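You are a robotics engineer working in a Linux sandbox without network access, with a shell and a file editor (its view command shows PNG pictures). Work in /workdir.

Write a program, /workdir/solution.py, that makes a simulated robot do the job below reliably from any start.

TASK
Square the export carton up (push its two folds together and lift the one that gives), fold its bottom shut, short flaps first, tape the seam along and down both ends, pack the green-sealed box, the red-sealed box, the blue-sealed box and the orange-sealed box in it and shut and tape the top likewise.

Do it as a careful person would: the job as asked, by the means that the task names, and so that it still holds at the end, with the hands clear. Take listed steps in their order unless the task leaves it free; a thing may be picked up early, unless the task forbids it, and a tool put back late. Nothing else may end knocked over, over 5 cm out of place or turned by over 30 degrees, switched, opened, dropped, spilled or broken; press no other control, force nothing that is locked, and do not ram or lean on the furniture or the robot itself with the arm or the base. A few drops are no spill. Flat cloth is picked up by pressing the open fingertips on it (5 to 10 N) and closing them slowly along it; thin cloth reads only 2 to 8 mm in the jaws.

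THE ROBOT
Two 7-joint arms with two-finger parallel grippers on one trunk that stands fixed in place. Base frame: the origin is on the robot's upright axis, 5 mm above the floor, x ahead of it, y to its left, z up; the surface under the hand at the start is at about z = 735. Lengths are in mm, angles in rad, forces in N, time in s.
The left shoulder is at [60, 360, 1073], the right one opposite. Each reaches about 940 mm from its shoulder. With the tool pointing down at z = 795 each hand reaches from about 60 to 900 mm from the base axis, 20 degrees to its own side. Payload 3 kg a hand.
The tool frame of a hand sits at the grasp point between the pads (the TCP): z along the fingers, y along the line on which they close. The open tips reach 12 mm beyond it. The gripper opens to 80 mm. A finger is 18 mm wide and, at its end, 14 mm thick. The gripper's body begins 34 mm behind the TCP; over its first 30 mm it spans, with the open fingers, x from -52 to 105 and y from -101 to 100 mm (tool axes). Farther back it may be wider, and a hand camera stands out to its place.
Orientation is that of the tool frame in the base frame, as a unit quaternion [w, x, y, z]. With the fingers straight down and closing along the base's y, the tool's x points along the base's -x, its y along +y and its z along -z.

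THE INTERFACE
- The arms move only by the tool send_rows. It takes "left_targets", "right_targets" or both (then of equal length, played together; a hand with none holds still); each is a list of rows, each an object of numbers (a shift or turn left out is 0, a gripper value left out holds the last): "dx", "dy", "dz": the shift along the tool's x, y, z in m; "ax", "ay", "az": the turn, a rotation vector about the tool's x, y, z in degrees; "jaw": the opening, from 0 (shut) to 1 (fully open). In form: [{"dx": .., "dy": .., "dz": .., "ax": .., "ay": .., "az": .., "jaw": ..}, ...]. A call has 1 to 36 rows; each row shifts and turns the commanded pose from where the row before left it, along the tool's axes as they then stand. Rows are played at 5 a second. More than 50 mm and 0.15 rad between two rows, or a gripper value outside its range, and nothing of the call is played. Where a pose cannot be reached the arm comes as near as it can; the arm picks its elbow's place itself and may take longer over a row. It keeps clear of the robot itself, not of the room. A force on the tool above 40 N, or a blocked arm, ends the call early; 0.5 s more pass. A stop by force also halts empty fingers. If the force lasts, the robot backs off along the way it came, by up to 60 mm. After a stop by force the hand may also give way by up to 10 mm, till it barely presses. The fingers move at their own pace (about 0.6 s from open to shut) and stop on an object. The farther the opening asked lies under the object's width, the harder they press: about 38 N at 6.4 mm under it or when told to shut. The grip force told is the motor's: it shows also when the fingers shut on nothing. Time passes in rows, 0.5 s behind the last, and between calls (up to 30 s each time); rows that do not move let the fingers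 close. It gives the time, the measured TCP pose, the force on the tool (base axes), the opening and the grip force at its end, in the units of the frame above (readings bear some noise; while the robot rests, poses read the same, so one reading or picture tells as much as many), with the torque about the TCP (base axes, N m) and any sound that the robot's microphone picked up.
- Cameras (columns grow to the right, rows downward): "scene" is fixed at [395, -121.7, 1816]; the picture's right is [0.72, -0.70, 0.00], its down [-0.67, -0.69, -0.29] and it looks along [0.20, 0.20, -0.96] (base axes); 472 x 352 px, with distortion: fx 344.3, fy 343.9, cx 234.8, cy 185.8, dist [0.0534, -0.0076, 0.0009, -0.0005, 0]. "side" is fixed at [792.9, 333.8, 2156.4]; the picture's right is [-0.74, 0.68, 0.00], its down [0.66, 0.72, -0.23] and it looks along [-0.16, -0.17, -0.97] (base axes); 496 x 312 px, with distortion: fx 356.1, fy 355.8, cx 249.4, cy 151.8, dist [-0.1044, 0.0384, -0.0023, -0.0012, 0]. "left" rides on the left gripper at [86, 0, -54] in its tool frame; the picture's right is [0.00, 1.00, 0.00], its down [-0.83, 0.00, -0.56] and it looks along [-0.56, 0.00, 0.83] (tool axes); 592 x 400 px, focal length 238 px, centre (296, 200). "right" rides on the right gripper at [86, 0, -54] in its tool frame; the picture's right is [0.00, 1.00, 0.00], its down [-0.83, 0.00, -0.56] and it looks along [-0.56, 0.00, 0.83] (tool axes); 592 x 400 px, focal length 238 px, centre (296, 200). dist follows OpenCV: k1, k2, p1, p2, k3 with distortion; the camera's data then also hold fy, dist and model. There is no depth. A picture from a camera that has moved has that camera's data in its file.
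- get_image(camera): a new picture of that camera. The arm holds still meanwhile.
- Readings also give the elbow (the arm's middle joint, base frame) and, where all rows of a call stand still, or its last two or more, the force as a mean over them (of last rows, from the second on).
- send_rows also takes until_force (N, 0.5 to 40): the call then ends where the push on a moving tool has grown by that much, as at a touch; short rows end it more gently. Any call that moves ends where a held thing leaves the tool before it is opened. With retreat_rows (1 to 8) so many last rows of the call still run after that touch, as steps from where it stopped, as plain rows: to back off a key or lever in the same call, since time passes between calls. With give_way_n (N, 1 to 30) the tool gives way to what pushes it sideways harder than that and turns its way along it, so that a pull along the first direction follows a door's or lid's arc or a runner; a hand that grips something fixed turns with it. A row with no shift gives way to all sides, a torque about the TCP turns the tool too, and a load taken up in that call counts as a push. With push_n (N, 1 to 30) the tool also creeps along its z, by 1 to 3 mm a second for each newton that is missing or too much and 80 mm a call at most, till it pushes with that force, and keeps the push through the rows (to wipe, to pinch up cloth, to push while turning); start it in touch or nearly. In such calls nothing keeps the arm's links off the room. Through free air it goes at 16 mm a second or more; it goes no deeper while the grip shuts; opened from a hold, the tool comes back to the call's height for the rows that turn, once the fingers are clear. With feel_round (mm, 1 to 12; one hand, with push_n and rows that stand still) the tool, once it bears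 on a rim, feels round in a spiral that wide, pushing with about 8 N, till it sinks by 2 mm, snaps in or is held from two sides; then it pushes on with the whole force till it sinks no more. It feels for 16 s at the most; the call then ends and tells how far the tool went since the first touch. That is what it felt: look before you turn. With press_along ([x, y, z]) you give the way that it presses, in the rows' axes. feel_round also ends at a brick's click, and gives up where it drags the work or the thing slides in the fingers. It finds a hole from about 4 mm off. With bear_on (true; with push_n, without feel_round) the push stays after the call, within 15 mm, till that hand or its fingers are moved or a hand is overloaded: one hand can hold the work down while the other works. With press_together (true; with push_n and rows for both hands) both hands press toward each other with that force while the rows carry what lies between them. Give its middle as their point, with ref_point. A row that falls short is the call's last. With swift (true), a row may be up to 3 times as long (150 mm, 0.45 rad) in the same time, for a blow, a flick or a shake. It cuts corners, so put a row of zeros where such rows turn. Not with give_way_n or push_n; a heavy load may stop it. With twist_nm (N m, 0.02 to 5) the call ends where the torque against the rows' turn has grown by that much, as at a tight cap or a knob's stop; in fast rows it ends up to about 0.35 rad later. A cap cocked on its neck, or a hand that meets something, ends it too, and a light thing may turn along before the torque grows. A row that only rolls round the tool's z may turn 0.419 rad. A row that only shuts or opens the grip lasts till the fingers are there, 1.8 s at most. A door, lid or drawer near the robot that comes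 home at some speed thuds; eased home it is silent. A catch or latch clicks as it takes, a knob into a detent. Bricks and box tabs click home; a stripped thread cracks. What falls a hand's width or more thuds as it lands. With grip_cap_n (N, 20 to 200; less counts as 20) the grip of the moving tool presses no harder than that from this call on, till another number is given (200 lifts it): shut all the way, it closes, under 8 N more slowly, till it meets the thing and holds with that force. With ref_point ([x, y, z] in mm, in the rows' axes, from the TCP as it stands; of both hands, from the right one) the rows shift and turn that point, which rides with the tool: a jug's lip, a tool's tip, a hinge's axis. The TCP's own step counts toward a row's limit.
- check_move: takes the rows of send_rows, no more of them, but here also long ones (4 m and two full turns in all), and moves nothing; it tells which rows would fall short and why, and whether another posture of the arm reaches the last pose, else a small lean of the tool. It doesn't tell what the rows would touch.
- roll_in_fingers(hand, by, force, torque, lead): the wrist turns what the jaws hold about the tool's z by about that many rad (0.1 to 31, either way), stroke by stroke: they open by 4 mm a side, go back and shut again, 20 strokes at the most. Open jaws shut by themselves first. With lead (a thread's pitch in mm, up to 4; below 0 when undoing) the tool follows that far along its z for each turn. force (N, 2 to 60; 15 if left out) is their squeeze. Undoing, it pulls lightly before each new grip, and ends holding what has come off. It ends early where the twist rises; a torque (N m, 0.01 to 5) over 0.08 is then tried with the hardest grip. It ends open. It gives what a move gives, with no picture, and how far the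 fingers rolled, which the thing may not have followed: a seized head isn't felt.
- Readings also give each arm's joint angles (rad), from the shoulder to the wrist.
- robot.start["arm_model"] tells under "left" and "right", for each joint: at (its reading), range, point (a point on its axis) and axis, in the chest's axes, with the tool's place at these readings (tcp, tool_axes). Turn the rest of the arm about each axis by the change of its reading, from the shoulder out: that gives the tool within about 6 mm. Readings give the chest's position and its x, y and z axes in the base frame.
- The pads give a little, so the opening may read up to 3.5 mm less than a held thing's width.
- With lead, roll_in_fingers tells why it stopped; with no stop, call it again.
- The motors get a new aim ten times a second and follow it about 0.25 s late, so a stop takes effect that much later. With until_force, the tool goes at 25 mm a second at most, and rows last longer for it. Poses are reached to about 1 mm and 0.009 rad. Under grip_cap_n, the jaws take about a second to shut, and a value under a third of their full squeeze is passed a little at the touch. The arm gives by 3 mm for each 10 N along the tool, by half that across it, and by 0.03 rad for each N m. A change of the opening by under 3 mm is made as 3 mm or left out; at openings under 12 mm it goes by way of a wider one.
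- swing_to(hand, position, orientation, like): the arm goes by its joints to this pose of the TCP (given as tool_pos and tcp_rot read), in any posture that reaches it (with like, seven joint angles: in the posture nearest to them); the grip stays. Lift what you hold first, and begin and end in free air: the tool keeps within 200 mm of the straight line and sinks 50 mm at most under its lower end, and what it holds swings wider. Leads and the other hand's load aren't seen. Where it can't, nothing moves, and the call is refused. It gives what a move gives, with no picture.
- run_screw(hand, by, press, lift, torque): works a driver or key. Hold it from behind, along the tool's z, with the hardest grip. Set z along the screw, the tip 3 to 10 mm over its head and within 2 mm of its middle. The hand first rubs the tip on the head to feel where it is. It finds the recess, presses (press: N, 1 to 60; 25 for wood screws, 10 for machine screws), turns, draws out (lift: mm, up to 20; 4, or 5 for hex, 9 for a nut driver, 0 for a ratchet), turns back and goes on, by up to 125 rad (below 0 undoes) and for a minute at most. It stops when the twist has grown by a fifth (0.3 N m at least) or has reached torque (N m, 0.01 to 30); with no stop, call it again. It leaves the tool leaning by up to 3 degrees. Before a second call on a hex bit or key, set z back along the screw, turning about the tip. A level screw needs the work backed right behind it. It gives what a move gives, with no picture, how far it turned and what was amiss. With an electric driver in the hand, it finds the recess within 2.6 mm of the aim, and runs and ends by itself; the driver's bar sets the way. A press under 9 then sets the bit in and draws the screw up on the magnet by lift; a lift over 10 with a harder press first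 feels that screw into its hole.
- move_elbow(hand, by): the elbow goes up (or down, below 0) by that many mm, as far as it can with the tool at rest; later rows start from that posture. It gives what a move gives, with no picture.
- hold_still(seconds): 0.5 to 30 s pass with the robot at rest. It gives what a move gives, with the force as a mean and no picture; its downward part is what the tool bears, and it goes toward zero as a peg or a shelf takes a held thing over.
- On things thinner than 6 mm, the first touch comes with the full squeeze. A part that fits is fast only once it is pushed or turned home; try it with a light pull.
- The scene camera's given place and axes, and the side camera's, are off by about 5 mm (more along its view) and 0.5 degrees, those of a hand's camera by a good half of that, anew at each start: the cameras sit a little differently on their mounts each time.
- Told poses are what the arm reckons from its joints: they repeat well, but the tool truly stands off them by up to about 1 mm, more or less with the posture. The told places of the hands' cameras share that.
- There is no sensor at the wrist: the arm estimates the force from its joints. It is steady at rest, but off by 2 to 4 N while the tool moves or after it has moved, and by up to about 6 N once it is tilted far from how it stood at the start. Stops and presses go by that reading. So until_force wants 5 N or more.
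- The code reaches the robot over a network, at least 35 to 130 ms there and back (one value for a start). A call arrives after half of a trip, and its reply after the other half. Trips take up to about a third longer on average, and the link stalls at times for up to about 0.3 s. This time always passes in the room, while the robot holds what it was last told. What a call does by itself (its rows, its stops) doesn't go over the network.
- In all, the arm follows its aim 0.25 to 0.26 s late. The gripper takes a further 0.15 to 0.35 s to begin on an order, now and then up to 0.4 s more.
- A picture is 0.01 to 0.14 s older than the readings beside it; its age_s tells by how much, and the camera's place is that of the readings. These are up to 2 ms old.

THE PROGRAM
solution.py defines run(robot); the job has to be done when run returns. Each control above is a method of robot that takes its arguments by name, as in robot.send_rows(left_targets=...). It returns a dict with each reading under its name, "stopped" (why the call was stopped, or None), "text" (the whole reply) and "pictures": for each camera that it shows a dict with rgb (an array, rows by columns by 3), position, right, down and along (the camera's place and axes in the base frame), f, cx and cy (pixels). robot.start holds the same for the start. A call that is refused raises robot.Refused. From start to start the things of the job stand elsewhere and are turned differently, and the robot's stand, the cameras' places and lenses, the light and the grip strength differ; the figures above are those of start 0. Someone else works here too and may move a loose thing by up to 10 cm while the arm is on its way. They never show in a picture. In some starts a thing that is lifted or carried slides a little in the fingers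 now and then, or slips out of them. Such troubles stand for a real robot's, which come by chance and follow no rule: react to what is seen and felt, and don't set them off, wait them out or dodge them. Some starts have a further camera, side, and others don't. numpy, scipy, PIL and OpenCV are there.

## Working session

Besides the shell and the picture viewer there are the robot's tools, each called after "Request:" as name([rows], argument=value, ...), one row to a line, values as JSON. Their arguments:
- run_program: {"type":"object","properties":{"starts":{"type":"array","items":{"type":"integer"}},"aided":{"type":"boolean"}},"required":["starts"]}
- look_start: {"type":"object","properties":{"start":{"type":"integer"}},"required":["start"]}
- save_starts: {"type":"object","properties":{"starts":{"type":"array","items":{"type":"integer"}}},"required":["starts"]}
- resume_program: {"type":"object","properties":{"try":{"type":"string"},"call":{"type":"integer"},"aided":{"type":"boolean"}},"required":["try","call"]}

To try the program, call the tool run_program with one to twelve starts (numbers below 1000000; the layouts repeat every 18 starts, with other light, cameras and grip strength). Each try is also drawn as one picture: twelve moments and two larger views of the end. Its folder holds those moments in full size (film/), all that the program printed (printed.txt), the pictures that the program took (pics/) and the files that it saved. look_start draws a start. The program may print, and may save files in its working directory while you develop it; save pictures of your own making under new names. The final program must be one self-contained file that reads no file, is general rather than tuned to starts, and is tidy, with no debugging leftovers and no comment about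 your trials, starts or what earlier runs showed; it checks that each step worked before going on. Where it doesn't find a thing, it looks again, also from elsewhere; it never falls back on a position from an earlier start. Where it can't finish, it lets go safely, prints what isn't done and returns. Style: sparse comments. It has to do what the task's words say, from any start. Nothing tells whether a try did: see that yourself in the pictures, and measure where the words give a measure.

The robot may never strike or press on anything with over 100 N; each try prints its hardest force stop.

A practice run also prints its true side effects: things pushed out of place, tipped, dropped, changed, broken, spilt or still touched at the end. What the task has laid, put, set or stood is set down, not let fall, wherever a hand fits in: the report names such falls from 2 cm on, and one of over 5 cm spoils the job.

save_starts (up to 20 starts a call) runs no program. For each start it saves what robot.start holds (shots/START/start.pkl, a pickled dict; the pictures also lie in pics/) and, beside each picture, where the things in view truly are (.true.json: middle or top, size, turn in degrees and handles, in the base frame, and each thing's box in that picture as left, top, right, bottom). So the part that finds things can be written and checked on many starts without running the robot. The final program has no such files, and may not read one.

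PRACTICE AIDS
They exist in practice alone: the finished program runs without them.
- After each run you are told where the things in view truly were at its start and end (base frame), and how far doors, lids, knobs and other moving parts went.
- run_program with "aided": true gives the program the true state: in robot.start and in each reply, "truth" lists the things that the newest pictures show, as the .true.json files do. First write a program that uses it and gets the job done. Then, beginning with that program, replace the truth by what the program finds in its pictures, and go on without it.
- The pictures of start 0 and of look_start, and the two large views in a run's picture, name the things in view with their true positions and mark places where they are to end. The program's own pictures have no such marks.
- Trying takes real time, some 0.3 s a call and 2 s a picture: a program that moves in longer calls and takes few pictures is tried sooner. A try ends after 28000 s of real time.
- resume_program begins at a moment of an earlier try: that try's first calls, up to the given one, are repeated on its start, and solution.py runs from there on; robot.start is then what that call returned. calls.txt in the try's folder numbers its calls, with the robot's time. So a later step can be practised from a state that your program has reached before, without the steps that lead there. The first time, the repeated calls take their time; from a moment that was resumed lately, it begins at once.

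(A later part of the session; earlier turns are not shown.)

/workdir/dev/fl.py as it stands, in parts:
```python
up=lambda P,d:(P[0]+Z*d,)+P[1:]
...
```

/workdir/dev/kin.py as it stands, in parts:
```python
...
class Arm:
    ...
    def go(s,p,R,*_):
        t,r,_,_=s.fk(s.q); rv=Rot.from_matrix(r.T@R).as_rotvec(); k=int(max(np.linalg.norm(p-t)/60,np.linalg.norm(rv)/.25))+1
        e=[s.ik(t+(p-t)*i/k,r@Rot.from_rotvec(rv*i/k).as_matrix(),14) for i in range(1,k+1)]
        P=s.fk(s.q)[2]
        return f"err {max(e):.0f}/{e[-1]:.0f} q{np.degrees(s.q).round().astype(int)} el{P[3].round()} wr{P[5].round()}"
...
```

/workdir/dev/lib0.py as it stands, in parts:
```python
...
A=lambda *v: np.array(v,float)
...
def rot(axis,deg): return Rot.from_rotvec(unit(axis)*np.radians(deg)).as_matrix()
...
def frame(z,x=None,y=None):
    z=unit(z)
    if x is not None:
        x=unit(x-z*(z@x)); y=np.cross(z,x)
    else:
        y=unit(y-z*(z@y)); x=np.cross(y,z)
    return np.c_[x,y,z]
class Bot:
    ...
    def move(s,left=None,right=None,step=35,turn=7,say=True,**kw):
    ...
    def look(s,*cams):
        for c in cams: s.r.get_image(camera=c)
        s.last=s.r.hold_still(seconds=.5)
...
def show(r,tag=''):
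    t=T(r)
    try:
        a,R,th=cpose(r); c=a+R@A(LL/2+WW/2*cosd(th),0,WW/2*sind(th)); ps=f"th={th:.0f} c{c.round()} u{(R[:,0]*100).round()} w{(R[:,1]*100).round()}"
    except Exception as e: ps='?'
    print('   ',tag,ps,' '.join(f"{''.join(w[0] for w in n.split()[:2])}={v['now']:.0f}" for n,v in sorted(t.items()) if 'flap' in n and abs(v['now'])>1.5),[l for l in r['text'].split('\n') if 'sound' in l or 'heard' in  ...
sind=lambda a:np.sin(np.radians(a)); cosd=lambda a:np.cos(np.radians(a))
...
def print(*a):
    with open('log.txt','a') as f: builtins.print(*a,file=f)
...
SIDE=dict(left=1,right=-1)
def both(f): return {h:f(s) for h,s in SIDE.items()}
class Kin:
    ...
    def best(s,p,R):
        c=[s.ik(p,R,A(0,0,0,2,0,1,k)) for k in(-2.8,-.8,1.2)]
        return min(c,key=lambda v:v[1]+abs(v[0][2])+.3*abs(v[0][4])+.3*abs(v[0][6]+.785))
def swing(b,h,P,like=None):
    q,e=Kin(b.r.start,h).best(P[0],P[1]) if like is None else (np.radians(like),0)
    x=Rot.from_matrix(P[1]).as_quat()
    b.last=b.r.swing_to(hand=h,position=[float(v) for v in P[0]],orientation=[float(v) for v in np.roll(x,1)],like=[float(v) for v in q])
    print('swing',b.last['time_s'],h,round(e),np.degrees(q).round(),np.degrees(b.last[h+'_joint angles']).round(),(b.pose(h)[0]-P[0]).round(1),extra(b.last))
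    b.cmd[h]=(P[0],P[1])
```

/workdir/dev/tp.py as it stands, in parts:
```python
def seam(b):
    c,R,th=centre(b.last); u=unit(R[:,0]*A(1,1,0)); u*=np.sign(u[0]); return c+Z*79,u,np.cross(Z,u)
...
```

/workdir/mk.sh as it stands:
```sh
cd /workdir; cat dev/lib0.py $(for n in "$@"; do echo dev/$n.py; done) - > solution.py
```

```bash
cd /workdir; for f in sq su fl tp ov; do echo "#### $f"; cat dev/$f.py; done; echo '#### 038 main'; sed -n '/^def main/,$p' runs/038_start5/solution.py; echo '#### current main'; sed -n '/^def main/,$p' solution.py
```

```text
#### sq
def square(robot,b,z0,home,u1):
    a,R,th=cpose(b.last); u=unit(R[:,0]*A(1,1,0)); a[2]=z0
    dirn=lambda g:u*cosd(g)+Z*sind(g)
    def L(p,t):
        R=frame(-Z*cosd(t)+u*sind(t),x=u); return (p+Z*16*sind(t)-R@A(9,0,12),R,80)
    def Rr(p,t,g):
        R=frame(-Z*cosd(t)-u*sind(t),y=-u); return (p-R@A(0,-g/2,12),R,g)
    def vee(Bp,th,ga,t,g):
        e1,e2,n1,n2=-dirn(th+ga),-dirn(ga),dirn(th+ga-90),dirn(ga+90)
        s=np.linalg.lstsq(np.c_[e1,-e2],g*dirn(-t)-3.5*(n1-n2),rcond=None)[0]
        return Rr(Bp+s[0]*e1+3.5*n1,t,g)
    B=a+359*u
    b.move(left=L(a-10*u+80*Z,5),right=Rr(B+10*u+200*Z,12,60),say=0)
    b.move(left=L(a-5*u+25*Z,5),right=Rr(B+5*u+25*Z,12,60),say=0)
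    b.move(left=L(a-3*u+1*Z,5),right=Rr(B+3*u+8*Z,12,60),step=5,say=0)
    b.move(left=L(a+17*u-1*Z,5),right=Rr(B-17*u+10*Z,12,60),step=2); show(b.last)
    def arc(th,k,dz=0):
        Bp=B+Z*(3.5+WW*sind(th)); ap=B-u*(LL+WW*cosd(th))+2*Z; d=unit(Bp-ap)
        return L(ap+u*k-2*Z,np.interp(th,[20,70],[5,43])),Rr(Bp-d*k+Z*dz,12,60)
    l,r=zip(*[arc(th,np.interp(th,[8,22,45,60],[17,12,6,4])) for th in(4,8,14,22,32,45,60)])
    b.move(left=list(l),right=list(r),step=5,turn=3); show(b.last,60)
    l,r=zip(*[arc(th,k) for th,k in((45,1),(30,-1),(20,-4),(15,-8))])
    b.move(left=list(l),right=list(r),step=8); show(b.last,'back')
    b.move(right=Rr(B-u*6+Z*14,25,56),step=5); show(b.last,'under')
    for th,ga,g in((20,0,50),(30,8,45),(34,18,40),(34,28,34),(32,40,28)):
        v=LL*dirn(ga)+WW*dirn(ga+th); Bp=B+Z*(6+v[2]); ap=B-u*(v@u); d=unit(v)
        t=25+ga/4.5
        b.move(left=L(ap+u*1,min(43,8+ga)),right=vee(Bp,th,ga,t,g) if ga>20 else Rr(Bp-dirn(90-t)*24+u*2,t,g),step=10); show(b.last,(th,ga))
    b.move(right=[(None,None,0)]*6,left=[L(ap-u*k*2,43) for k in range(6)],grip_cap_n=20); show(b.last,'pinch')
    if b.last['right_gripper_width']<4: raise Halt
    b.move(right=Rr(B-u*120+Z*380,0,0),left=L(ap-u*150+Z*100,20),step=15); show(b.last,'hang')
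    u=u1
    b.move(right=Rr(home+Z*350,0,0),left=(A(500,560,1050),DOWN),step=25); show(b.last,'over')
    b.move(right=Rr(home+Z*300,0,0),until_force=5,step=3); show(b.last,'down')
    b.move(right=[(None,None,30)]*3); show(b.last,'open')
    for th in(35,45,60,80,100,120,135):
        v=LL*dirn(0)+WW*dirn(th); ga=90-np.degrees(np.arctan2(v[2],v@u)); Bp=home+Z*(2+np.linalg.norm(v))
        b.move(right=vee(Bp-Z*3,th,ga,(90-ga-th/2)*.6,30),step=6); show(b.last,th)
    show(robot.hold_still(seconds=12))
    for th in(125,110,95,85):
        Bp=home-u*WW+3.5*Z+LL*dirn(180-th)
        b.move(right=vee(Bp,th,180-th,-10,30),step=10); show(b.last,th)
    b.move(right=(b.cmd['right'][0]+Z*40-Y*30,None)); show(b.last,'free')
#### su
def standup(robot,b,z0,c1,u1):
    c,R,th=centre(b.last); w=unit(R[:,1]*A(1,1,0)); v=np.cross(Z,w)
    H=frame(w,x=-v); G=c-w*127+R[:,0]*106.5; E=c+w*149; E[2]=z0
    b.move(left=[(G-w*60+Z*60,H,40),(G-w*60,H)]); b.move(left=(G,H),step=10); show(b.last)
    b.move(left=[(G,H,0)]*6,grip_cap_n=20); show(b.last,'pinch')
    if b.last['left_gripper_width']<.5: print('thin')
    E1=c1-w*106; E1[2]=z0
    P=lambda E,a:(E+rot(v,a)@(G-E0),rot(v,a)@H); E0=E
    b.move(left=[P(E+(E1-E)*k+Z*15*k,36*k) for k in np.linspace(0,1,8)[1:]],step=15,turn=3); show(b.last,'hang')
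    for a in(36,45,55,65,75,85,90):
        b.move(left=P(E1-Z*2*(a<90),a),step=10,turn=3); show(b.last,a)
    yaw=np.degrees(np.arctan2(np.cross(w,u1)[2],w@u1)); p,R=P(E1,90)
    b.move(left=[(c1+rot(Z,yaw*k)@(p-c1),rot(Z,yaw*k)@R) for k in np.linspace(0,1,13)[1:]],turn=4); show(b.last,'yawed')
    b.move(left=[(None,None,30)]*3); b.move(left=(b.cmd['left'][0]+Z*60,None)); show(b.last,'free')
#### fl
up=lambda P,d:(P[0]+Z*d,)+P[1:]
def box(b):
    c,R,th=centre(b.last); u=unit(R[:,0]*A(1,1,0)); v=np.cross(Z,u); return c+Z*75.5,u*np.sign(u[1]),v*np.sign(v[1])
def flap(hinge,out,a,rad,tilt,gap,inner=False,back=0):
    # fingertips on a flap folded in by a; camera outward
    R=frame(-Z*cosd(tilt)-out*sind(tilt),x=out); n=out*cosd(a)+Z*sind(a); e=Z*cosd(a)-out*sind(a)
    if not inner and a<-tilt:
        return (hinge+75*e+3.5*n+R@A(9+back,0,75-rad-12),R,gap)
    if inner: n=-n
    return (hinge+rad*e+n*((0 if inner else 3.5)+back)+R@A(9*np.sign(n@R[:,0]),0,-12),R,gap)
def spread(robot,b,deep=90):
    top,u,v=box(b)
    F=lambda s,a,back=0: flap(top+s*v*WW/2,s*v,a,62,np.interp(-a,[0,40],[14,20]),60,True,back)
    b.move(**both(lambda s:[up(F(s,-30),60),up(F(s,0,8),50),F(s,0,8)]),step=20)
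    for a in range(30,deep+1,15):
        b.move(**both(lambda s:F(s,-a)),step=5,say=a>70); show(b.last,-a)
    show(robot.hold_still(seconds=3))
    b.move(**both(lambda s:[F(s,-60),F(s,-30),up(F(s,-30),60)]),step=10); show(b.last,'rest')
def shorts(robot,b,deep=150):
    top,u,v=box(b)
    F=lambda s,a,back=0: flap(top-3.5*Z+s*u*LL/2,s*u,a,np.interp(a,[60,135,165],[60,40,32]),np.interp(a,[90,150],[22,12]),60,False,back)
    b.move(**both(lambda s:[up(F(s,0,15),45),F(s,0,15)]),step=20)
    for a in range(30,deep+1,15):
        b.move(**both(lambda s:F(s,a)),step=5,say=a>100)
        if a>100: show(b.last,a)
    show(robot.hold_still(seconds=25))
    b.move(**both(lambda s:[F(s,120),F(s,100),F(s,70),up(F(s,30),50)]),step=10); show(b.last,'rest')
def longs(robot,b):
    top,u,v=box(b)
    F=lambda s,a,back=0: flap(top+s*v*WW/2,s*v,a,np.interp(a,[-50,0,30,90],[62,52,55,45]),np.interp(a,[-15,0,40,90],[0,5,18,25]),60,False,back)
    b.move(**both(lambda s:[up(F(s,-55,15),70),F(s,-55,15)]),step=20)
    for a in(-40,-20,0,10,20,30,45,70,90):
        b.move(**both(lambda s:F(s,a)),step=5); show(b.last,a)
    robot.get_image(camera='left')
    show(robot.hold_still(seconds=25))
    b.move(**both(lambda s:[F(s,60),F(s,30),up(F(s,30),50)]),step=10); show(b.last,'rest')
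#### tp
def seam(b):
    c,R,th=centre(b.last); u=unit(R[:,0]*A(1,1,0)); u*=np.sign(u[0]); return c+Z*79,u,np.cross(Z,u)
def tapes(r):
    print('    TAPE',[{k:v for k,v in t.items() if k!='box'} for t in r['truth'] if 'tape' in t['name'] or 'seam' in t['name']])
def holder(top,s,v):
    def H(x,y,z,yaw,t,gap=80):
        o=rot(Z,-yaw)@s; R=frame(-Z*cosd(t)-o*sind(t),x=o); return (top+s*x+v*y+Z*z-R@A(9,0,12),R,gap)
    return H
#### ov
def quarter(robot,b,c0,c1,s,v,lift,way=1,phi=36,sq=5):
    def P(k,c,psi,gap):
        e=rot(v,psi)@Z; R=frame(-k*v*cosd(phi)-e*sind(phi),x=-e)
        return (c+k*v*(78.25+gap)-R@A(-9,0,12),R,80)
    a0=-45*way
    b.move(**both(lambda k:[up(P(k,c0,a0,30),60),P(k,c0,a0,15)]),step=20)
    b.move(**both(lambda k:P(k,c0,a0,-sq)),step=4); show(b.last,'sq')
    b.move(**both(lambda k:P(k,c0+Z*15,a0,-sq)),step=4); show(b.last,'up')
    for t in(.25,.5,.75,1):
        ts=np.linspace(t-.25,t,5)[1:]
        b.move(**both(lambda k:[P(k,c0+(c1-c0)*q+Z*(15+lift*sind(180*q)),a0+90*way*q,-sq) for q in ts]),step=10,turn=3); show(b.last,t)
    b.move(**both(lambda k:P(k,c1-Z,-a0,-sq)),step=3); show(b.last,'down')
    b.move(**both(lambda k:P(k,c1,-a0,15)),step=4); show(b.last,'free')
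    b.move(**both(lambda k:up(P(k,c1,-a0,30),60)),step=20)
    for h in SIDE: print(np.degrees(b.last[h+'_joint angles']),b.last[h+'_elbow'])
    return P
#### 038 main
def main(robot,b):
    top,s,v=seam(b); z0=739.3; H=holder(top,s,v)
    b.move(**both(lambda k:[(top+Z*140+k*Y*200,None)]))
    G0=rot(Z,20); g=A(657,533,z0+29); tilt=16
    R=G0@frame(A(sind(tilt),0,-cosd(tilt)),x=X); p=g+G0@GRIP
    swing(b,'left',(p+300*Z-Y*80,R))
    b.move(left=[(p+120*Z,R,50)],right=H(55,0,80,45,30)); b.move(left=(p,R),right=H(55,0,-6,45,30),step=10)
    b.move(left=(p,R,0),grip_cap_n=200)
    b.move(left=(p+100*Z,R),step=10); b.look('left'); tapes(b.last)
    Gp=lambda x,z,beta: gunpose(top+s*(x+2)+Z*(z+2),s,beta)
    way=[(p+100*Z,R),(p+300*Z-Y*60,R),(A(450,350,1150),Gp(0,0,90)[1])]
    b.move(left=way+[Gp(-160,30,90),Gp(-130,-70,92)],step=25,turn=5); print(np.degrees(b.last['left_joint angles']),b.last['left_elbow'])
    b.look('left','side'); tapes(b.last)
    def G(x,z,beta=92):
        b.move(left=Gp(x,z,beta),step=3,turn=2,say=0); print('   ',x,z,beta,(b.force('left')@np.c_[s,Z]).round(1),b.last['left_gripper_width'],round(np.degrees(b.last['left_joint angles'][6])),round(b.last['left_torque']@v,2))
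    for z in(-70,-40,-10): G(-116,z)
    for x,z in((-116,-3),(-114,2),(-110,6),(-104,7),(-70,7)): G(x,z)
    b.move(right=[H(55,0,40,45,30),H(0,-62,25,90,45)],step=15); b.move(right=[H(0,-62,-6,90,45)],step=5); show(b.last)
    for x,beta in((-30,80),(30,60),(60,50),(85,42),(100,42)): G(x,7,beta)
    for x,z in((106,6),(112,2),(114,-3),(115,-10),(115,-25),(115,-40),(115,-55),(115,-68)): G(x,z,42)
    show(b.last); print(np.degrees(b.last['left_joint angles']),b.last['left_elbow'])
    for beta in (48,54,60): G(116+max(0,beta-53)*.4,-68,beta)
    G(150,-55,60)
    b.move(left=[Gp(150,20,70),Gp(100,60,90)],right=[H(0,-110,80,90,15)],step=15); b.look('right'); show(b.last)
    b.move(left=way[::-1],step=25,turn=5); b.move(left=(p,R),step=8); b.move(left=[(p,R,50)]*4+[(p+Z*150,R)]); b.look('left'); tapes(b.last)
    b.move(right=[H(120,-60,50,45,0)],step=15); b.look('right'); show(b.last)
    b.move(right=[H(-120,-60,50,135,0)],step=15); b.look('right'); show(b.last)
#### current main
def main(robot,b):
    top,s,v=seam(b); z0=739.3; c=top*A(1,1,0)+Z*z0
    b.move(left=(b.cmd['left'][0]+Z*150-Y*100,None),right=(top+Z*120-v*200,None))
    for h,k in SIDE.items(): swing(b,h,(top+Z*80+k*v*160,frame(-k*v-Z,x=k*v)))
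    b.look('side')
    quarter(robot,b,c+Z*131,c+Z*108.3,s,v,55)
    quarter(robot,b,c+Z*108.3,c+Z*98,s,v,55)
    b.move(**both(lambda k:(top+Z*80+k*v*160,frame(-k*v*.3-Z,x=k*v))))
    b.look('left','right'); show(b.last)
```

```bash
cd /workdir; cat runs/040_start5/log.txt; echo ----; cat runs/039_start5/log.txt; ls runs/040_start5 runs/040_start5/*/; cat dev/tu.py; cat dev/cam.py dev/truth.py dev/lay.py
```

```text
t 371.5 l e[0 1 0] F[0 1 0] w50.0 | r e[-1  1  0] F[0 0 1] w79.5 
swing 374.2 left 0 [  -2.    6.    0.  117.   39.   83. -131.] [  -8.    6.    6.  118.   39.   83. -131.] [-0.1  0.1 -0.3] []
swing 378.4 right 0 [ 45. -19.   1. 152.  77.  14. -90.] [ 46. -19.  -0. 152.  76.  14. -89.] [0.4 0.3 0.6] []
t 383.5 l e[ 6 14 60] F[4 1 1] w79.9 | r e[ -7 -15  63] F[-2  2 -2] w79.5  right hand out of reach, approached as far as the arm can: row 7 (row 7: the arm would meet the robot's body; short by 3.0 mm and 0.017 rad)
SHORT left [539.6 217.2 930.2] [533.7 203.3 870.1] [  -4.7   12.9    2.9  135.    76.1   69.  -196.4]
    HALT th=90 c[488. 106. 890.] u[ 91. -42.  -0.] w[  -0.    0. -100.] bb=90 fb=90 ft=2 lb=90 rb=90 
----
t 370.8 l e[1 0 0] F[0 1 0] w50.0 | r e[-1 -1  0] F[-1  2  1] w79.5 
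swing 372.7 left 0 [  -2.    6.    0.  117.   39.   83. -131.] [  -8.    6.    6.  117.   39.   83. -131.] [ 0.3 -0.7  0.5] []
swing 376.1 right 0 [ 44. -19.   1. 152.  77.  14. -90.] [ 45. -19.   1. 152.  76.  14. -89.] [-0.   0.3  0.2] []
t 380.6 l e[0 0 0] F[3 2 0] w79.9 | r e[ 0 -1  1] F[-2  3 -2] w79.5 
t 382.1 l e[ 8 18  2] F[19 34  0] w79.9 | r e[ -2 -16   1] F[-16 -31  -2] w79.5 
    sq th=90 c[489. 108. 891.] u[ 91. -42.  -0.] w[  -0.    1. -100.] bb=90 fb=90 rb=90 
t 383.6 l e[ 8 18  2] F[19 33 -1] w79.9 | r e[ -2 -16   1] F[-17 -32  -2] w79.5 
    up th=90 c[489. 108. 891.] u[ 91. -42.  -0.] w[   0.    1. -100.] bb=90 fb=90 rb=90 
t 384.9 l e[  5  20 -21] F[ 5  4 -1] w79.9 | r e[ -5 -15 -23] F[-4 -2 -3] w79.5 stopped in row 4 (left hand): the force on the tool passed its limit at 40 N (th
    HALT th=90 c[489. 108. 891.] u[ 91. -42.  -0.] w[  -0.    0. -100.] bb=90 fb=90 rb=90 
runs/040_start5:
calls.txt
film
film.png
log.txt
pics
printed.txt
solution.py

runs/040_start5/film/:
00_368s.png
01_368s.png
02_368s.png
03_384s.png
04_384s.png
05_384s.png
06_384s.png
07_384s.png
08_384s.png
09_384s.png
10_384s.png
11_384s.png

runs/040_start5/pics/:
193_side.json
193_side.png
196_left.json
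196_left.png
197_right.json
197_right.png
198_scene.json
198_scene.png
def turn(robot,b,z0,c,v,sign,off,h1,c1=None,v1=None):
    # c: centre of the walls; off: grip offset from c; h1: centre height afterwards
    ph=63; a0=-65 if sign>0 else 25
    def P(s,c,v,a,gap):
        r=rot(v,a0+a)@Z; R=frame(-r*cosd(ph)-s*v*sind(ph),x=r)
        o=rot(v,a)@(np.cross(v,Z)*off[0]+Z*off[1])
        return (c+o+s*v*(78+gap)-R@A(9,0,12),R,56)
    b.move(**both(lambda s:[P(s,c+Z*150,v,0,60),P(s,c,v,0,35)]),say=0)
    b.move(**both(lambda s:P(s,c,v,0,-5)),step=5); show(b.last,'held')
    c1=c.copy() if c1 is None else c1.copy(); c1[2]=z0+h1; v1=v if v1 is None else v1
    top=lambda p:A(p[0],p[1],z0+215)
    b.move(**both(lambda s:[P(s,top(c),v,0,-5)]+[P(s,top(c+(c1-c)*k),unit(v+(v1-v)*k),sign*90*k,-5) for k in np.linspace(0,1,16)[1:]]+[P(s,c1+10*Z,v1,sign*90,-5)]),step=20); show(b.last,'turned')
    b.move(**both(lambda s:P(s,c1-2*Z,v1,sign*90,-5)),step=3); show(b.last,'down')
    b.move(**both(lambda s:P(s,c1,v1,sign*90,30)),step=6); show(b.last,'free')
    b.move(**both(lambda s:P(s,c1+Z*180,v1,sign*90,80)),say=0)
import numpy as np, json, cv2
from PIL import Image
def load(f):
    c=json.load(open(f.replace('.png','.json'))); c={k:(np.array(v,float) if isinstance(v,list) else v) for k,v in c.items()}
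    c['rgb']=np.array(Image.open(f).convert('RGB')); return c
def proj(c,P):
    d=np.asarray(P,float)-c['position']; z=d@c['along']; x=d@c['right']/z; y=d@c['down']/z
    if 'dist' in c:
        k1,k2,p1,p2,k3=c['dist']; r=x*x+y*y; g=1+k1*r+k2*r*r+k3*r**3
        x,y=x*g+2*p1*x*y+p2*(r+2*x*x),y*g+p1*(r+2*y*y)+2*p2*x*y
    return np.stack([c['f']*x+c['cx'],c.get('fy',c['f'])*y+c['cy']],-1)
def rect(c,o,ex,ey,xr,yr,s=4,grid=10):
    xs=np.arange(xr[0],xr[1],1/s); ys=np.arange(yr[1],yr[0],-1/s)
    P=np.asarray(o)+xs[None,:,None]*np.asarray(ex)+ys[:,None,None]*np.asarray(ey)
    m=(proj(c,P)-.5).astype(np.float32)
    im=cv2.remap(c['rgb'],m[...,0],m[...,1],cv2.INTER_CUBIC); im=(255*(im/255.)**.7).astype(np.uint8)
    if grid:
        for x in range(int(np.ceil(xr[0]/grid))*grid,int(xr[1]),grid):
            for y in range(int(np.ceil(yr[0]/grid))*grid,int(yr[1]),grid):
                p=(int((x-xr[0])*s),int((yr[1]-y)*s)); big=x%(5*grid)==0 and y%(5*grid)==0
                cv2.circle(im,p,2 if big else 1,(255,255,0) if big else (0,255,0),-1)
                if big: cv2.putText(im,f'{x},{y}',(p[0]+3,p[1]-3),0,.4,(255,255,0))
    return im
def ray(c,uv):
    d=c['along']+(uv[0]-c['cx'])/c['f']*c['right']+(uv[1]-c['cy'])/c['f']*c['down']; return d/np.linalg.norm(d)
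def tri(obs):
    M=np.zeros((3,3));b=np.zeros(3)
    for c,uv in obs:
        d=ray(c,uv); P=np.eye(3)-np.outer(d,d); M+=P; b+=P@c['position']
    return np.linalg.solve(M,b)
import json,glob,pickle
def truth(s):
    th={}
    for f in glob.glob(f'/workdir/shots/{s}/pics/*.true.json'):
        for t in json.load(open(f))['things']: th[t['name'].replace('export carton ','')]=t
    return th
def start(s): return pickle.load(open(f'/workdir/shots/{s}/start.pkl','rb'))
import sys; sys.path.insert(0,'/workdir/dev')
from truth import *; from cam import *
import numpy as np, cv2, glob
tiles=[]
for s in range(18):
    t=truth(s)
    z0=t['ribbed foam stand']['foot_top_z'][0] if 'ribbed foam stand' in t else 740
    best=None
    for n in('scene','side'):
        f=f'/workdir/shots/{s}/pics/000_{n}.png'
        try: c=load(f)
        except: continue
        if best is None or c['along'][2]<best['along'][2]: best=c
    sc=.25
    im=rect(best,[0,0,z0],[0,-1,0],[1,0,0],(-850,650),(150,1150),s=sc,grid=0).copy()
    P=lambda p:(int((850-p[1])*sc),int((1150-p[0])*sc))
    def box(c,sz,yaw,col):
        a=np.radians(yaw);u=np.array([np.cos(a),np.sin(a)]);w=np.array([-u[1],u[0]])
        cv2.polylines(im,[np.array([P(np.array(c[:2])+i*u*sz[0]/2+j*w*sz[1]/2) for i,j in((1,1),(1,-1),(-1,-1),(-1,1))])],True,col,1)
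    for k,v in t.items():
        if 'size' in v and 'centre' in v: box(v['centre'],v['size'],v['yaw'],(255,0,255))
    v=t['inside'];a=np.radians(v['yaw']);u=np.array([np.cos(a),np.sin(a)])
    box(np.array(v['top'][:2])+u*75,(359,301),v['yaw'],(0,255,0)); cv2.circle(im,P(np.array(v['top'][:2])-u*105),3,(255,0,0),-1)
    for y in(-360,360): cv2.circle(im,P((160,y)),4,(0,0,255),-1)
    cv2.drawMarker(im,P((500,0)),(255,255,0),0,8)
    cv2.putText(im,str(s),(3,18),0,.6,(255,255,0),2); tiles.append(im)
M=np.vstack([np.hstack(tiles[i:i+4]+[np.zeros_like(tiles[0])]*(4-len(tiles[i:i+4]))) for i in range(0,18,4)])
cv2.imwrite('/workdir/v/a.png',M[...,::-1])
```

View /workdir/start0/pics/000_scene.png

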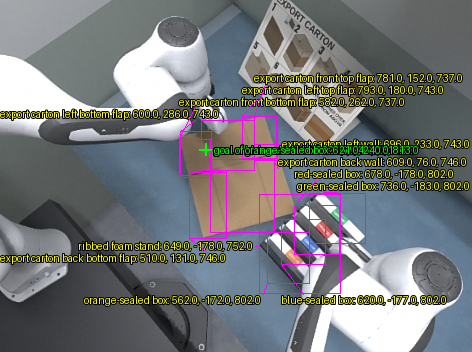

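```bash
cd /workdir; python3 dev/lay.py; cat runs/039_start5/printed.txt | tail -20; cat runs/039_start5/calls.txt | tail -12
```

```text
145 367.9 s get_image
146 369.0 s hold_still
147 370.8 s send_rows
148 372.7 s swing_to
149 376.1 s swing_to
150 380.6 s send_rows
151 382.1 s send_rows
152 383.6 s send_rows
153 384.9 s send_rows
154 385.0 s get_image
155 385.1 s get_image
156 385.2 s get_image
```

View /workdir/v/a.png

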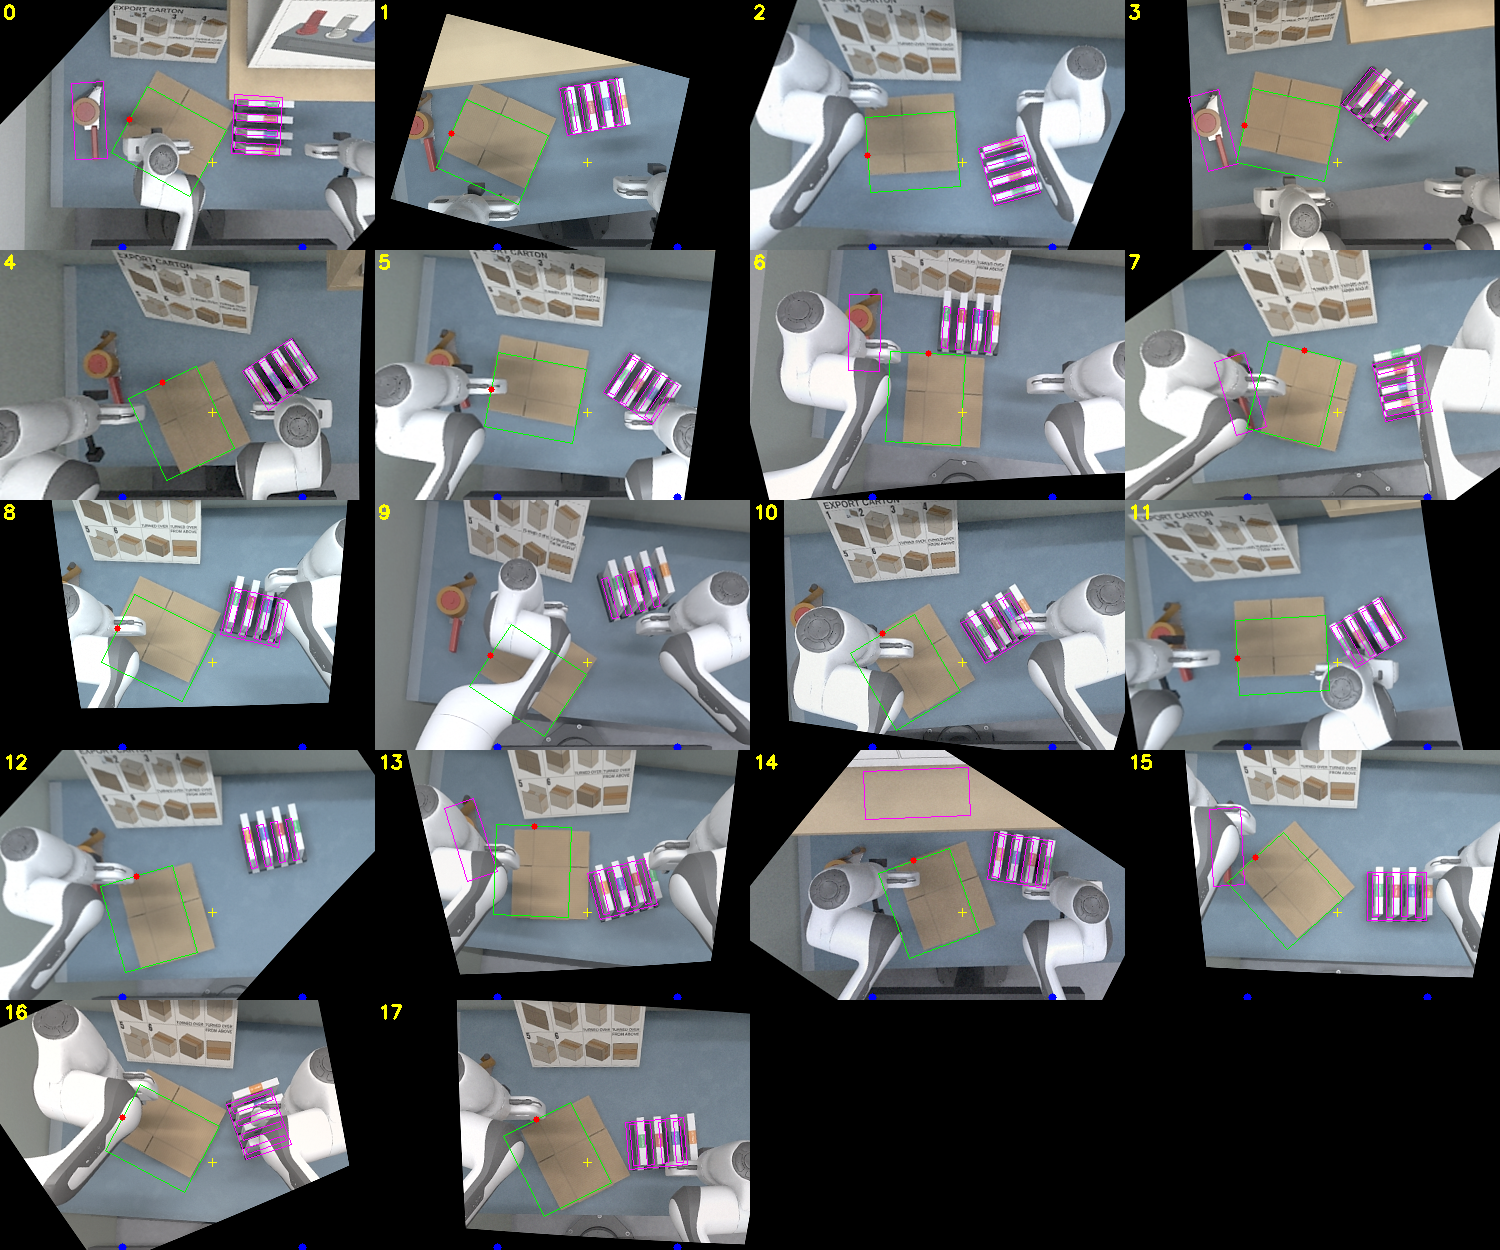

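View /workdir/runs/039_start5/film.png

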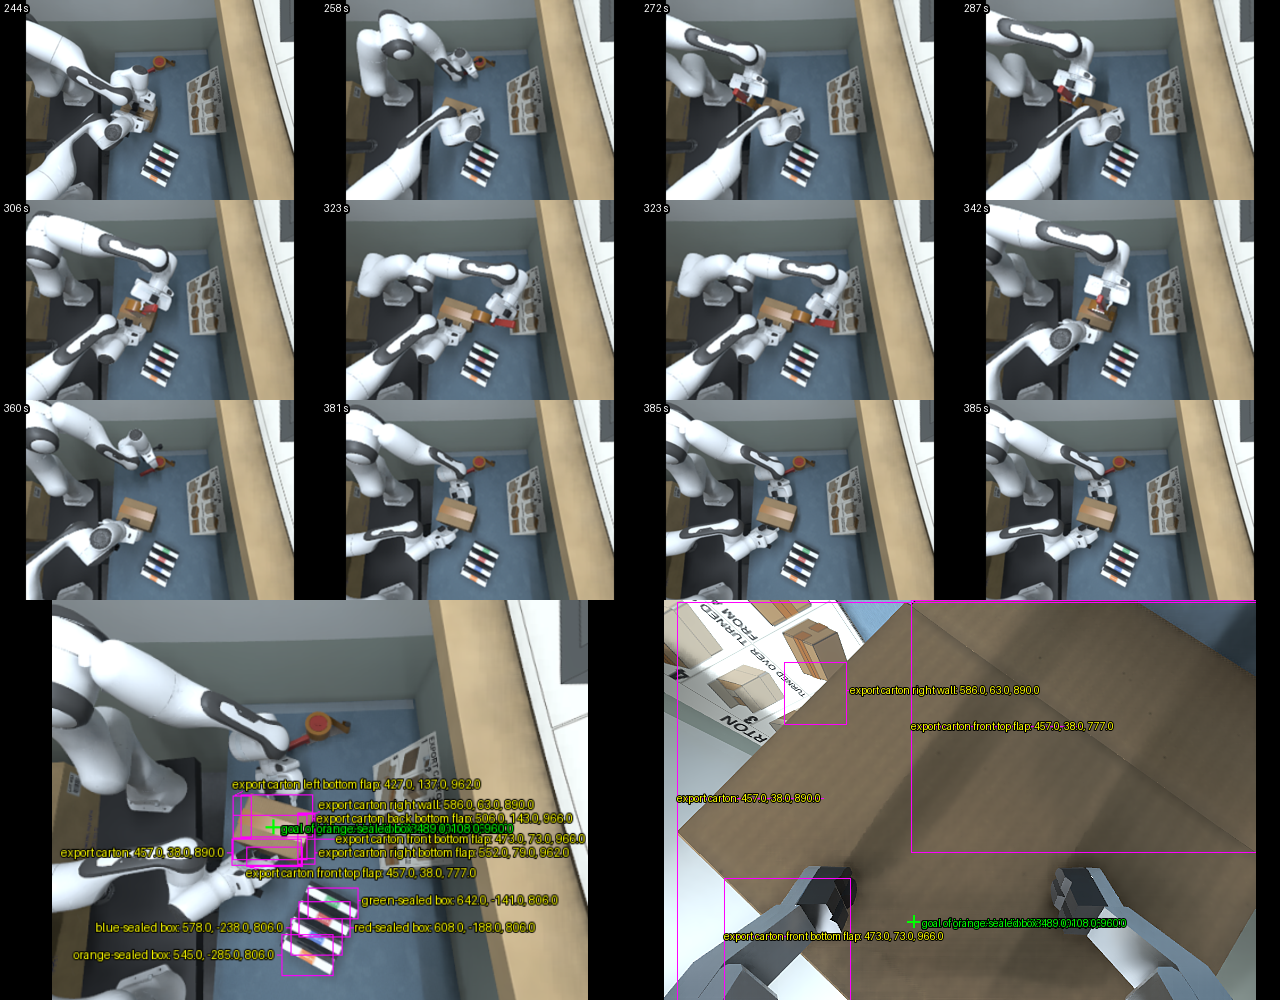

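```bash
cd /workdir; sed -n '/^def quarter/,$p' runs/039_start5/solution.py; cat dev/kin.py | head -30
```

```text
def quarter(robot,b,c0,c1,s,v,lift,way=1,phi=42,sq=5):
    def P(k,c,psi,gap):
        e=rot(v,psi)@Z; R=frame(-k*v*cosd(phi)-e*sind(phi),x=-e)
        return (c+k*v*(78.25+gap)-R@A(9,0,12),R,80)
    a0=-45*way
    b.move(**both(lambda k:[up(P(k,c0,a0,30),60),P(k,c0,a0,15)]),step=20)
    b.move(**both(lambda k:P(k,c0,a0,-sq)),step=4); show(b.last,'sq')
    b.move(**both(lambda k:P(k,c0+Z*15,a0,-sq)),step=4); show(b.last,'up')
    for t in(.25,.5,.75,1):
        ts=np.linspace(t-.25,t,5)[1:]
        b.move(**both(lambda k:[P(k,c0+(c1-c0)*q+Z*(15+lift*sind(180*q)),a0+90*way*q,-sq) for q in ts]),step=10,turn=3); show(b.last,t)
    b.move(**both(lambda k:P(k,c1-Z,-a0,-sq)),step=3); show(b.last,'down')
    b.move(**both(lambda k:P(k,c1,-a0,15)),step=4); show(b.last,'free')
    b.move(**both(lambda k:up(P(k,c1,-a0,30),60)),step=20)
    for h in SIDE: print(np.degrees(b.last[h+'_joint angles']),b.last[h+'_elbow'])
    return P
def main(robot,b):
    top,s,v=seam(b); z0=739.3; c=top*A(1,1,0)+Z*z0
    b.move(left=(b.cmd['left'][0]+Z*150-Y*100,None),right=(top+Z*120-v*200,None))
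    for h,k in SIDE.items(): swing(b,h,(top+Z*80+k*v*160,frame(-k*v-Z,x=k*v)))
    quarter(robot,b,c+Z*131,c+Z*108.3,s,v,55)
    quarter(robot,b,c+Z*108.3,c+Z*98,s,v,55)
    b.move(**both(lambda k:(top+Z*80+k*v*160,frame(-k*v*.3-Z,x=k*v))))
    b.look('left','right'); show(b.last)
import sys; sys.path.insert(0,'/workdir/dev')
from truth import *
exec(open('/workdir/dev/lib0.py').read()); del print
S=start(5); CH=np.array(S['chest position'])
class Arm:
    def __init__(s,h):
        m=S['arm_model'][h]; s.at=A(*m['at']); s.rng=np.array(m['range'])
        s.pt=np.array(m['point'])+CH; s.ax=np.array([unit(j) for j in m['axis']]); s.tcp=np.array(m['tcp'])+CH; s.R=np.array(m['tool_axes']).T; s.q=s.at.copy()
    def fk(s,q):
        R=np.eye(3);t=np.zeros(3);P=[];W=[]
        for p,a,d in zip(s.pt,s.ax,q-s.at):
            P.append(R@p+t);W.append(R@a); r=Rot.from_rotvec(a*d).as_matrix(); t=t+R@(p-r@p); R=R@r
        return R@s.tcp+t,R@s.R,np.array(P),np.array(W)
    def ik(s,p,R,n=30):
        q=s.q; mid=s.rng.mean(1); half=(s.rng[:,1]-s.rng[:,0])/2
        for i in range(n):
            t,r,P,W=s.fk(q); e=np.r_[(p-t)/300,Rot.from_matrix(R@r.T).as_rotvec()]
            J=np.r_[np.cross(W,t-P).T/300,W.T]; Ji=J.T@np.linalg.inv(J@J.T+1e-3*np.eye(6))
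            d=Ji@e-(np.eye(7)-Ji@J)@(((q-mid)/half)**7*.1+((q-mid)/half)*.01)*(i<n-6)
            q=np.clip(q+np.clip(d,-.15,.15),s.rng[:,0]+.0,s.rng[:,1]-.0)
        s.q=q; return np.linalg.norm(e)*300
    def go(s,p,R,*_):
        t,r,_,_=s.fk(s.q); rv=Rot.from_matrix(r.T@R).as_rotvec(); k=int(max(np.linalg.norm(p-t)/60,np.linalg.norm(rv)/.25))+1
        e=[s.ik(t+(p-t)*i/k,r@Rot.from_rotvec(rv*i/k).as_matrix(),14) for i in range(1,k+1)]
        P=s.fk(s.q)[2]
        return f"err {max(e):.0f}/{e[-1]:.0f} q{np.degrees(s.q).round().astype(int)} el{P[3].round()} wr{P[5].round()}"
if __name__=='__main__':
    print(S['arm_model']['left'])
```

```bash
cd /workdir; cat > dev/ov.py <<'E'
def flip(robot,b,z0,c0,yaw0,c1,yaw1,h0=140,sq=4.5,ph0=40,ph1=50):
    def P(k,g,yaw,psi,phi,gap):
        v=rot(Z,yaw)@Y; e=rot(v,psi)@Z; R=frame(-k*v*cosd(phi)-e*sind(phi),x=e); x=9*np.sign(phi)
        return (g+k*v*(78.25+gap)+e*x-R@A(x,0,12),R,80)
    g0=A(c0[0],c0[1],z0+h0); g1=A(c1[0],c1[1],z0+229-h0); air=A(540,40,z0+340)
    def Q(tag):
        show(b.last,tag); print('      ',*[np.degrees(b.last[h+'_joint angles']).round() for h in SIDE])
    mix=lambda a,b,n:[[x+(y-x)*i/n for x,y in zip(a,b)] for i in range(1,n+1)]
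    for h,k in SIDE.items(): swing(b,h,up(P(k,g0,yaw0,0,ph0,70),150))
    b.move(**both(lambda k:[up(P(k,g0,yaw0,0,ph0,30),60),P(k,g0,yaw0,0,ph0,15)]),step=20)
    b.move(**both(lambda k:P(k,g0,yaw0,0,ph0,-sq)),step=4); Q('sq')
    W=WAY
    keys=[(g0,yaw0,0,ph0),(g0+Z*20,yaw0,0,ph0),(g0+Z*160,yaw0,0,ph0),(air,0,0,15),(air,0,0,0),(air,0,60*W,0),(air,0,120*W,0),(air,0,180*W,0),(air,0,180*W,-15),(g1+Z*160,yaw1,180*W,-ph1),(g1+Z*10,yaw1,180*W,-ph1),(g1-Z,yaw1,180*W,-ph1)]
    for a,c in zip(keys,keys[1:]):
        b.move(**both(lambda k:[P(k,*m,-sq) for m in mix(a,c,10)])); Q(c[1:])
    b.move(**both(lambda k:P(k,g1,yaw1,180,-ph1,15)),step=4); Q('free')
    b.move(**both(lambda k:[up(P(k,g1,yaw1,180,-ph1,40),60),up(P(k,g1,yaw1,180,-ph1,50),200)]),step=20); Q('up')
E
cat > /tmp/t.py <<'E'
exec(open('/workdir/dev/kin.py').read().replace("__name__=='__main__'","0"))
def P(k,g,yaw,psi,phi,gap):
    v=rot(Z,yaw)@Y; e=rot(v,psi)@Z; R=frame(-k*v*cosd(phi)-e*sind(phi),x=e); x=9*np.sign(phi)
    return (g+k*v*(78.25+gap)+e*x-R@A(x,0,12),R,80)
z0=740
for c in((488,105),(480,180)):
  g0=A(*c,z0+140);g1=A(*c,z0+89);air=A(540,40,z0+340);yaw0=yaw1=-25;ph0=40;ph1=50
  for W in(1,-1):
    keys=[(g0,yaw0,0,ph0),(g0+Z*160,yaw0,0,ph0),(air,0,0,0),(air,0,90*W,0),(air,0,180*W,0),(g1+Z*160,yaw1,180*W,-ph1),(g1-Z,yaw1,180*W,-ph1)]
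    for h,k in SIDE.items():
        a=Arm(h); a.q=Kin(S,h).best(*P(k,*keys[0],0)[:2])[0]; print(c,W,h)
        for m in keys: print('   ',a.go(*P(k,*m,0)))
E
python3 /tmp/t.py
```

```text
(488, 105) 1 left
    err 0/0 q[  2  19   4 126  50  67  37] el[ 242.  348. 1344.] wr[ 528.  314. 1077.]
    err 0/0 q[  2   3   2 123  46  81  50] el[ 159.  354. 1384.] wr[ 518.  329. 1226.]
    err 0/0 q[  0   5   3 134  92  88  41] el[ 168.  356. 1381.] wr[ 482.  337. 1146.]
    err 63/63 q[ -1   5   4 134  92  88 119] el[ 168.  356. 1381.] wr[ 482.  337. 1146.]
    err 534/534 q[ -8   5  11 134  92  87 119] el[ 168.  359. 1381.] wr[ 482.  337. 1146.]
    err 616/616 q[  0   9   7 120  37  79 119] el[ 189.  350. 1373.] wr[ 537.  304. 1197.]
    err 436/436 q[ 77  64 -76 124  90 102 119] el[ 205.   94. 1196.] wr[ 527.  267. 1051.]
(488, 105) 1 right
    err 0/0 q[ 45  13  -1 135 135  22  30] el[ 167. -253. 1362.] wr[ 363.  -60. 1081.]
    err 0/0 q[ 44  -8   4 140  95  13  75] el[  84. -328. 1397.] wr[ 311.  -74. 1200.]
    err 0/0 q[ 28   7 -14 132 101  82  41] el[ 172. -324. 1378.] wr[ 482. -257. 1146.]
    err 63/63 q[ 20   6  -6 132 101  82 119] el[ 173. -329. 1378.] wr[ 482. -257. 1146.]
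    err 530/530 q[-32   9  47 132  97  75 119] el[ 182. -365. 1376.] wr[ 483. -257. 1147.]
    err 331/255 q[ 164  -20 -124  112  164  -23  119] el[ 222. -335. 1355.] wr[ 483.  -75. 1218.]
    err 210/210 q[ 164  -34 -136  121  164   -2  119] el[ 294. -368. 1300.] wr[ 511. -163. 1045.]
(488, 105) -1 left
    err 0/0 q[  2  19   4 126  50  67  37] el[ 242.  348. 1344.] wr[ 528.  314. 1077.]
    err 0/0 q[  2   3   2 123  46  81  50] el[ 159.  354. 1384.] wr[ 518.  329. 1226.]
    err 0/0 q[  0   5   3 134  92  88  41] el[ 168.  356. 1381.] wr[ 482.  337. 1146.]
    err 0/0 q[  0   5   4 134  92  88 -49] el[ 168.  356. 1381.] wr[ 482.  337. 1146.]
    err 0/0 q[  -1    5    4  134   92   88 -139] el[ 168.  356. 1381.] wr[ 482.  337. 1146.]
    err 0/0 q[   4    4    4  127   41   69 -129] el[ 162.  348. 1383.] wr[ 504.  300. 1196.]
    err 0/0 q[   4   22    6  128   47   53 -142] el[ 254.  339. 1335.] wr[ 512.  284. 1044.]
(488, 105) -1 right
    err 0/0 q[ 45  13  -1 135 135  22  30] el[ 167. -253. 1362.] wr[ 363.  -60. 1081.]
    err 0/0 q[ 44  -8   4 140  95  13  75] el[  84. -328. 1397.] wr[ 311.  -74. 1200.]
    err 0/0 q[ 28   7 -14 132 101  82  41] el[ 172. -324. 1378.] wr[ 482. -257. 1146.]
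    err 0/0 q[ 24   7 -10 132 101  82 -49] el[ 173. -327. 1378.] wr[ 482. -257. 1146.]
    err 0/0 q[  21    6   -7  132  101   82 -139] el[ 173. -328. 1378.] wr[ 482. -257. 1146.]
    err 0/0 q[ 35  -2  14 140  77  11 -88] el[ 105. -303. 1391.] wr[ 312.  -64. 1158.]
    err 0/0 q[  43   21    4  129  129   14 -145] el[ 196. -225. 1337.] wr[ 370.  -28. 1045.]
(480, 180) 1 left
    err 0/0 q[ -5  18   2 127  45  71  33] el[ 236.  373. 1348.] wr[ 523.  385. 1080.]
    err 0/0 q[ -6   2   1 123  42  86  45] el[ 154.  368. 1386.] wr[ 513.  398. 1230.]
    err 0/0 q[ -2   5   6 134  92  88  41] el[ 168.  356. 1381.] wr[ 482.  337. 1146.]
    err 63/63 q[ -3   5   6 134  92  88 119] el[ 168.  357. 1381.] wr[ 482.  337. 1146.]
    err 534/534 q[ -9   5  12 134  92  87 119] el[ 168.  359. 1381.] wr[ 482.  337. 1146.]
    err 415/415 q[-109  -87   73  123   90  141  119] el[ 237.   89. 1115.] wr[ 523.  339. 1214.]
    err 393/393 q[-108  -72   99  126   90  111  119] el[ 234.   96. 1157.] wr[ 528.  335. 1054.]
(480, 180) 1 right
    err 0/0 q[ 62  20 -10 125 139  18  33] el[ 160. -205. 1343.] wr[ 350.   15. 1079.]
    err 0/0 q[ 56   1   1 130  96   7  78] el[ 109. -286. 1387.] wr[ 301.   -1. 1197.]
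    err 0/0 q[ 32   7 -19 132 101  83  41] el[ 171. -322. 1378.] wr[ 482. -257. 1146.]
    err 63/63 q[ 23   7 -10 132 101  82 119] el[ 173. -327. 1378.] wr[ 482. -257. 1146.]
    err 530/530 q[-29   9  44 132  97  76 119] el[ 182. -362. 1376.] wr[ 483. -257. 1147.]
    err 327/301 q[ 19  22  29 100 164 -27 119] el[ 220. -263. 1340.] wr[ 467.   21. 1227.]
    err 251/251 q[ 15  37  32 109 164  -3 119] el[ 286. -255. 1284.] wr[ 465.    3. 1049.]
(480, 180) -1 left
    err 0/0 q[ -5  18   2 127  45  71  33] el[ 236.  373. 1348.] wr[ 523.  385. 1080.]
    err 0/0 q[ -6   2   1 123  42  86  45] el[ 154.  368. 1386.] wr[ 513.  398. 1230.]
    err 0/0 q[ -2   5   6 134  92  88  41] el[ 168.  356. 1381.] wr[ 482.  337. 1146.]
    err 0/0 q[ -2   5   5 134  92  88 -49] el[ 168.  356. 1381.] wr[ 482.  337. 1146.]
    err 0/0 q[  -2    5    5  134   92   88 -139] el[ 168.  356. 1381.] wr[ 482.  337. 1146.]
    err 0/0 q[  -2    2    1  129   37   74 -135] el[ 153.  362. 1386.] wr[ 499.  368. 1200.]
    err 0/0 q[  -2   20    3  130   43   57 -147] el[ 248.  363. 1340.] wr[ 508.  354. 1046.]
(480, 180) -1 right
    err 0/0 q[ 62  20 -10 125 139  18  33] el[ 160. -205. 1343.] wr[ 350.   15. 1079.]
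    err 0/0 q[ 56   1   1 130  96   7  78] el[ 109. -286. 1387.] wr[ 301.   -1. 1197.]
    err 0/0 q[ 32   7 -19 132 101  83  41] el[ 171. -322. 1378.] wr[ 482. -257. 1146.]
    err 0/0 q[ 27   7 -14 132 101  82 -49] el[ 172. -325. 1378.] wr[ 482. -257. 1146.]
    err 0/0 q[  24    7  -10  132  101   82 -139] el[ 173. -327. 1378.] wr[ 482. -257. 1146.]
    err 0/0 q[ 47   6  10 133  69   5 -76] el[ 128. -268. 1379.] wr[ 300.   -3. 1146.]
    err 0/0 q[  56   27   -2  119  129   10 -137] el[ 185. -181. 1315.] wr[ 352.   45. 1041.]
```

```bash
cd /workdir; python3 - <<'E'
s=open('dev/ov.py').read()
s=s.replace("W=WAY","W=-1").replace("(g0+Z*160,yaw0,0,ph0),(air,0,0,15)","(g0+Z*150,0,0,20),(air,0,0,8)").replace("(air,0,180*W,-15),(g1+Z*160,yaw1,180*W,-ph1)","(air,0,180*W,-8),(g1+Z*150,0,180*W,-20)").replace("ph0=40,ph1=50","ph0=36,ph1=40")
open('dev/ov.py','w').write(s)
E
bash mk.sh fl tp ov <<'E'
def main(robot,b):
    top,s,v=seam(b); z0=739.3; yaw=np.degrees(np.arctan2(s[1],s[0]))
    b.move(left=(b.cmd['left'][0]+Z*150-Y*100,None),right=(top+Z*120-v*200,None))
    flip(robot,b,z0,top,yaw,top,yaw)
    b.look('left','right'); show(b.last)
E
```

```text
(no output)
```

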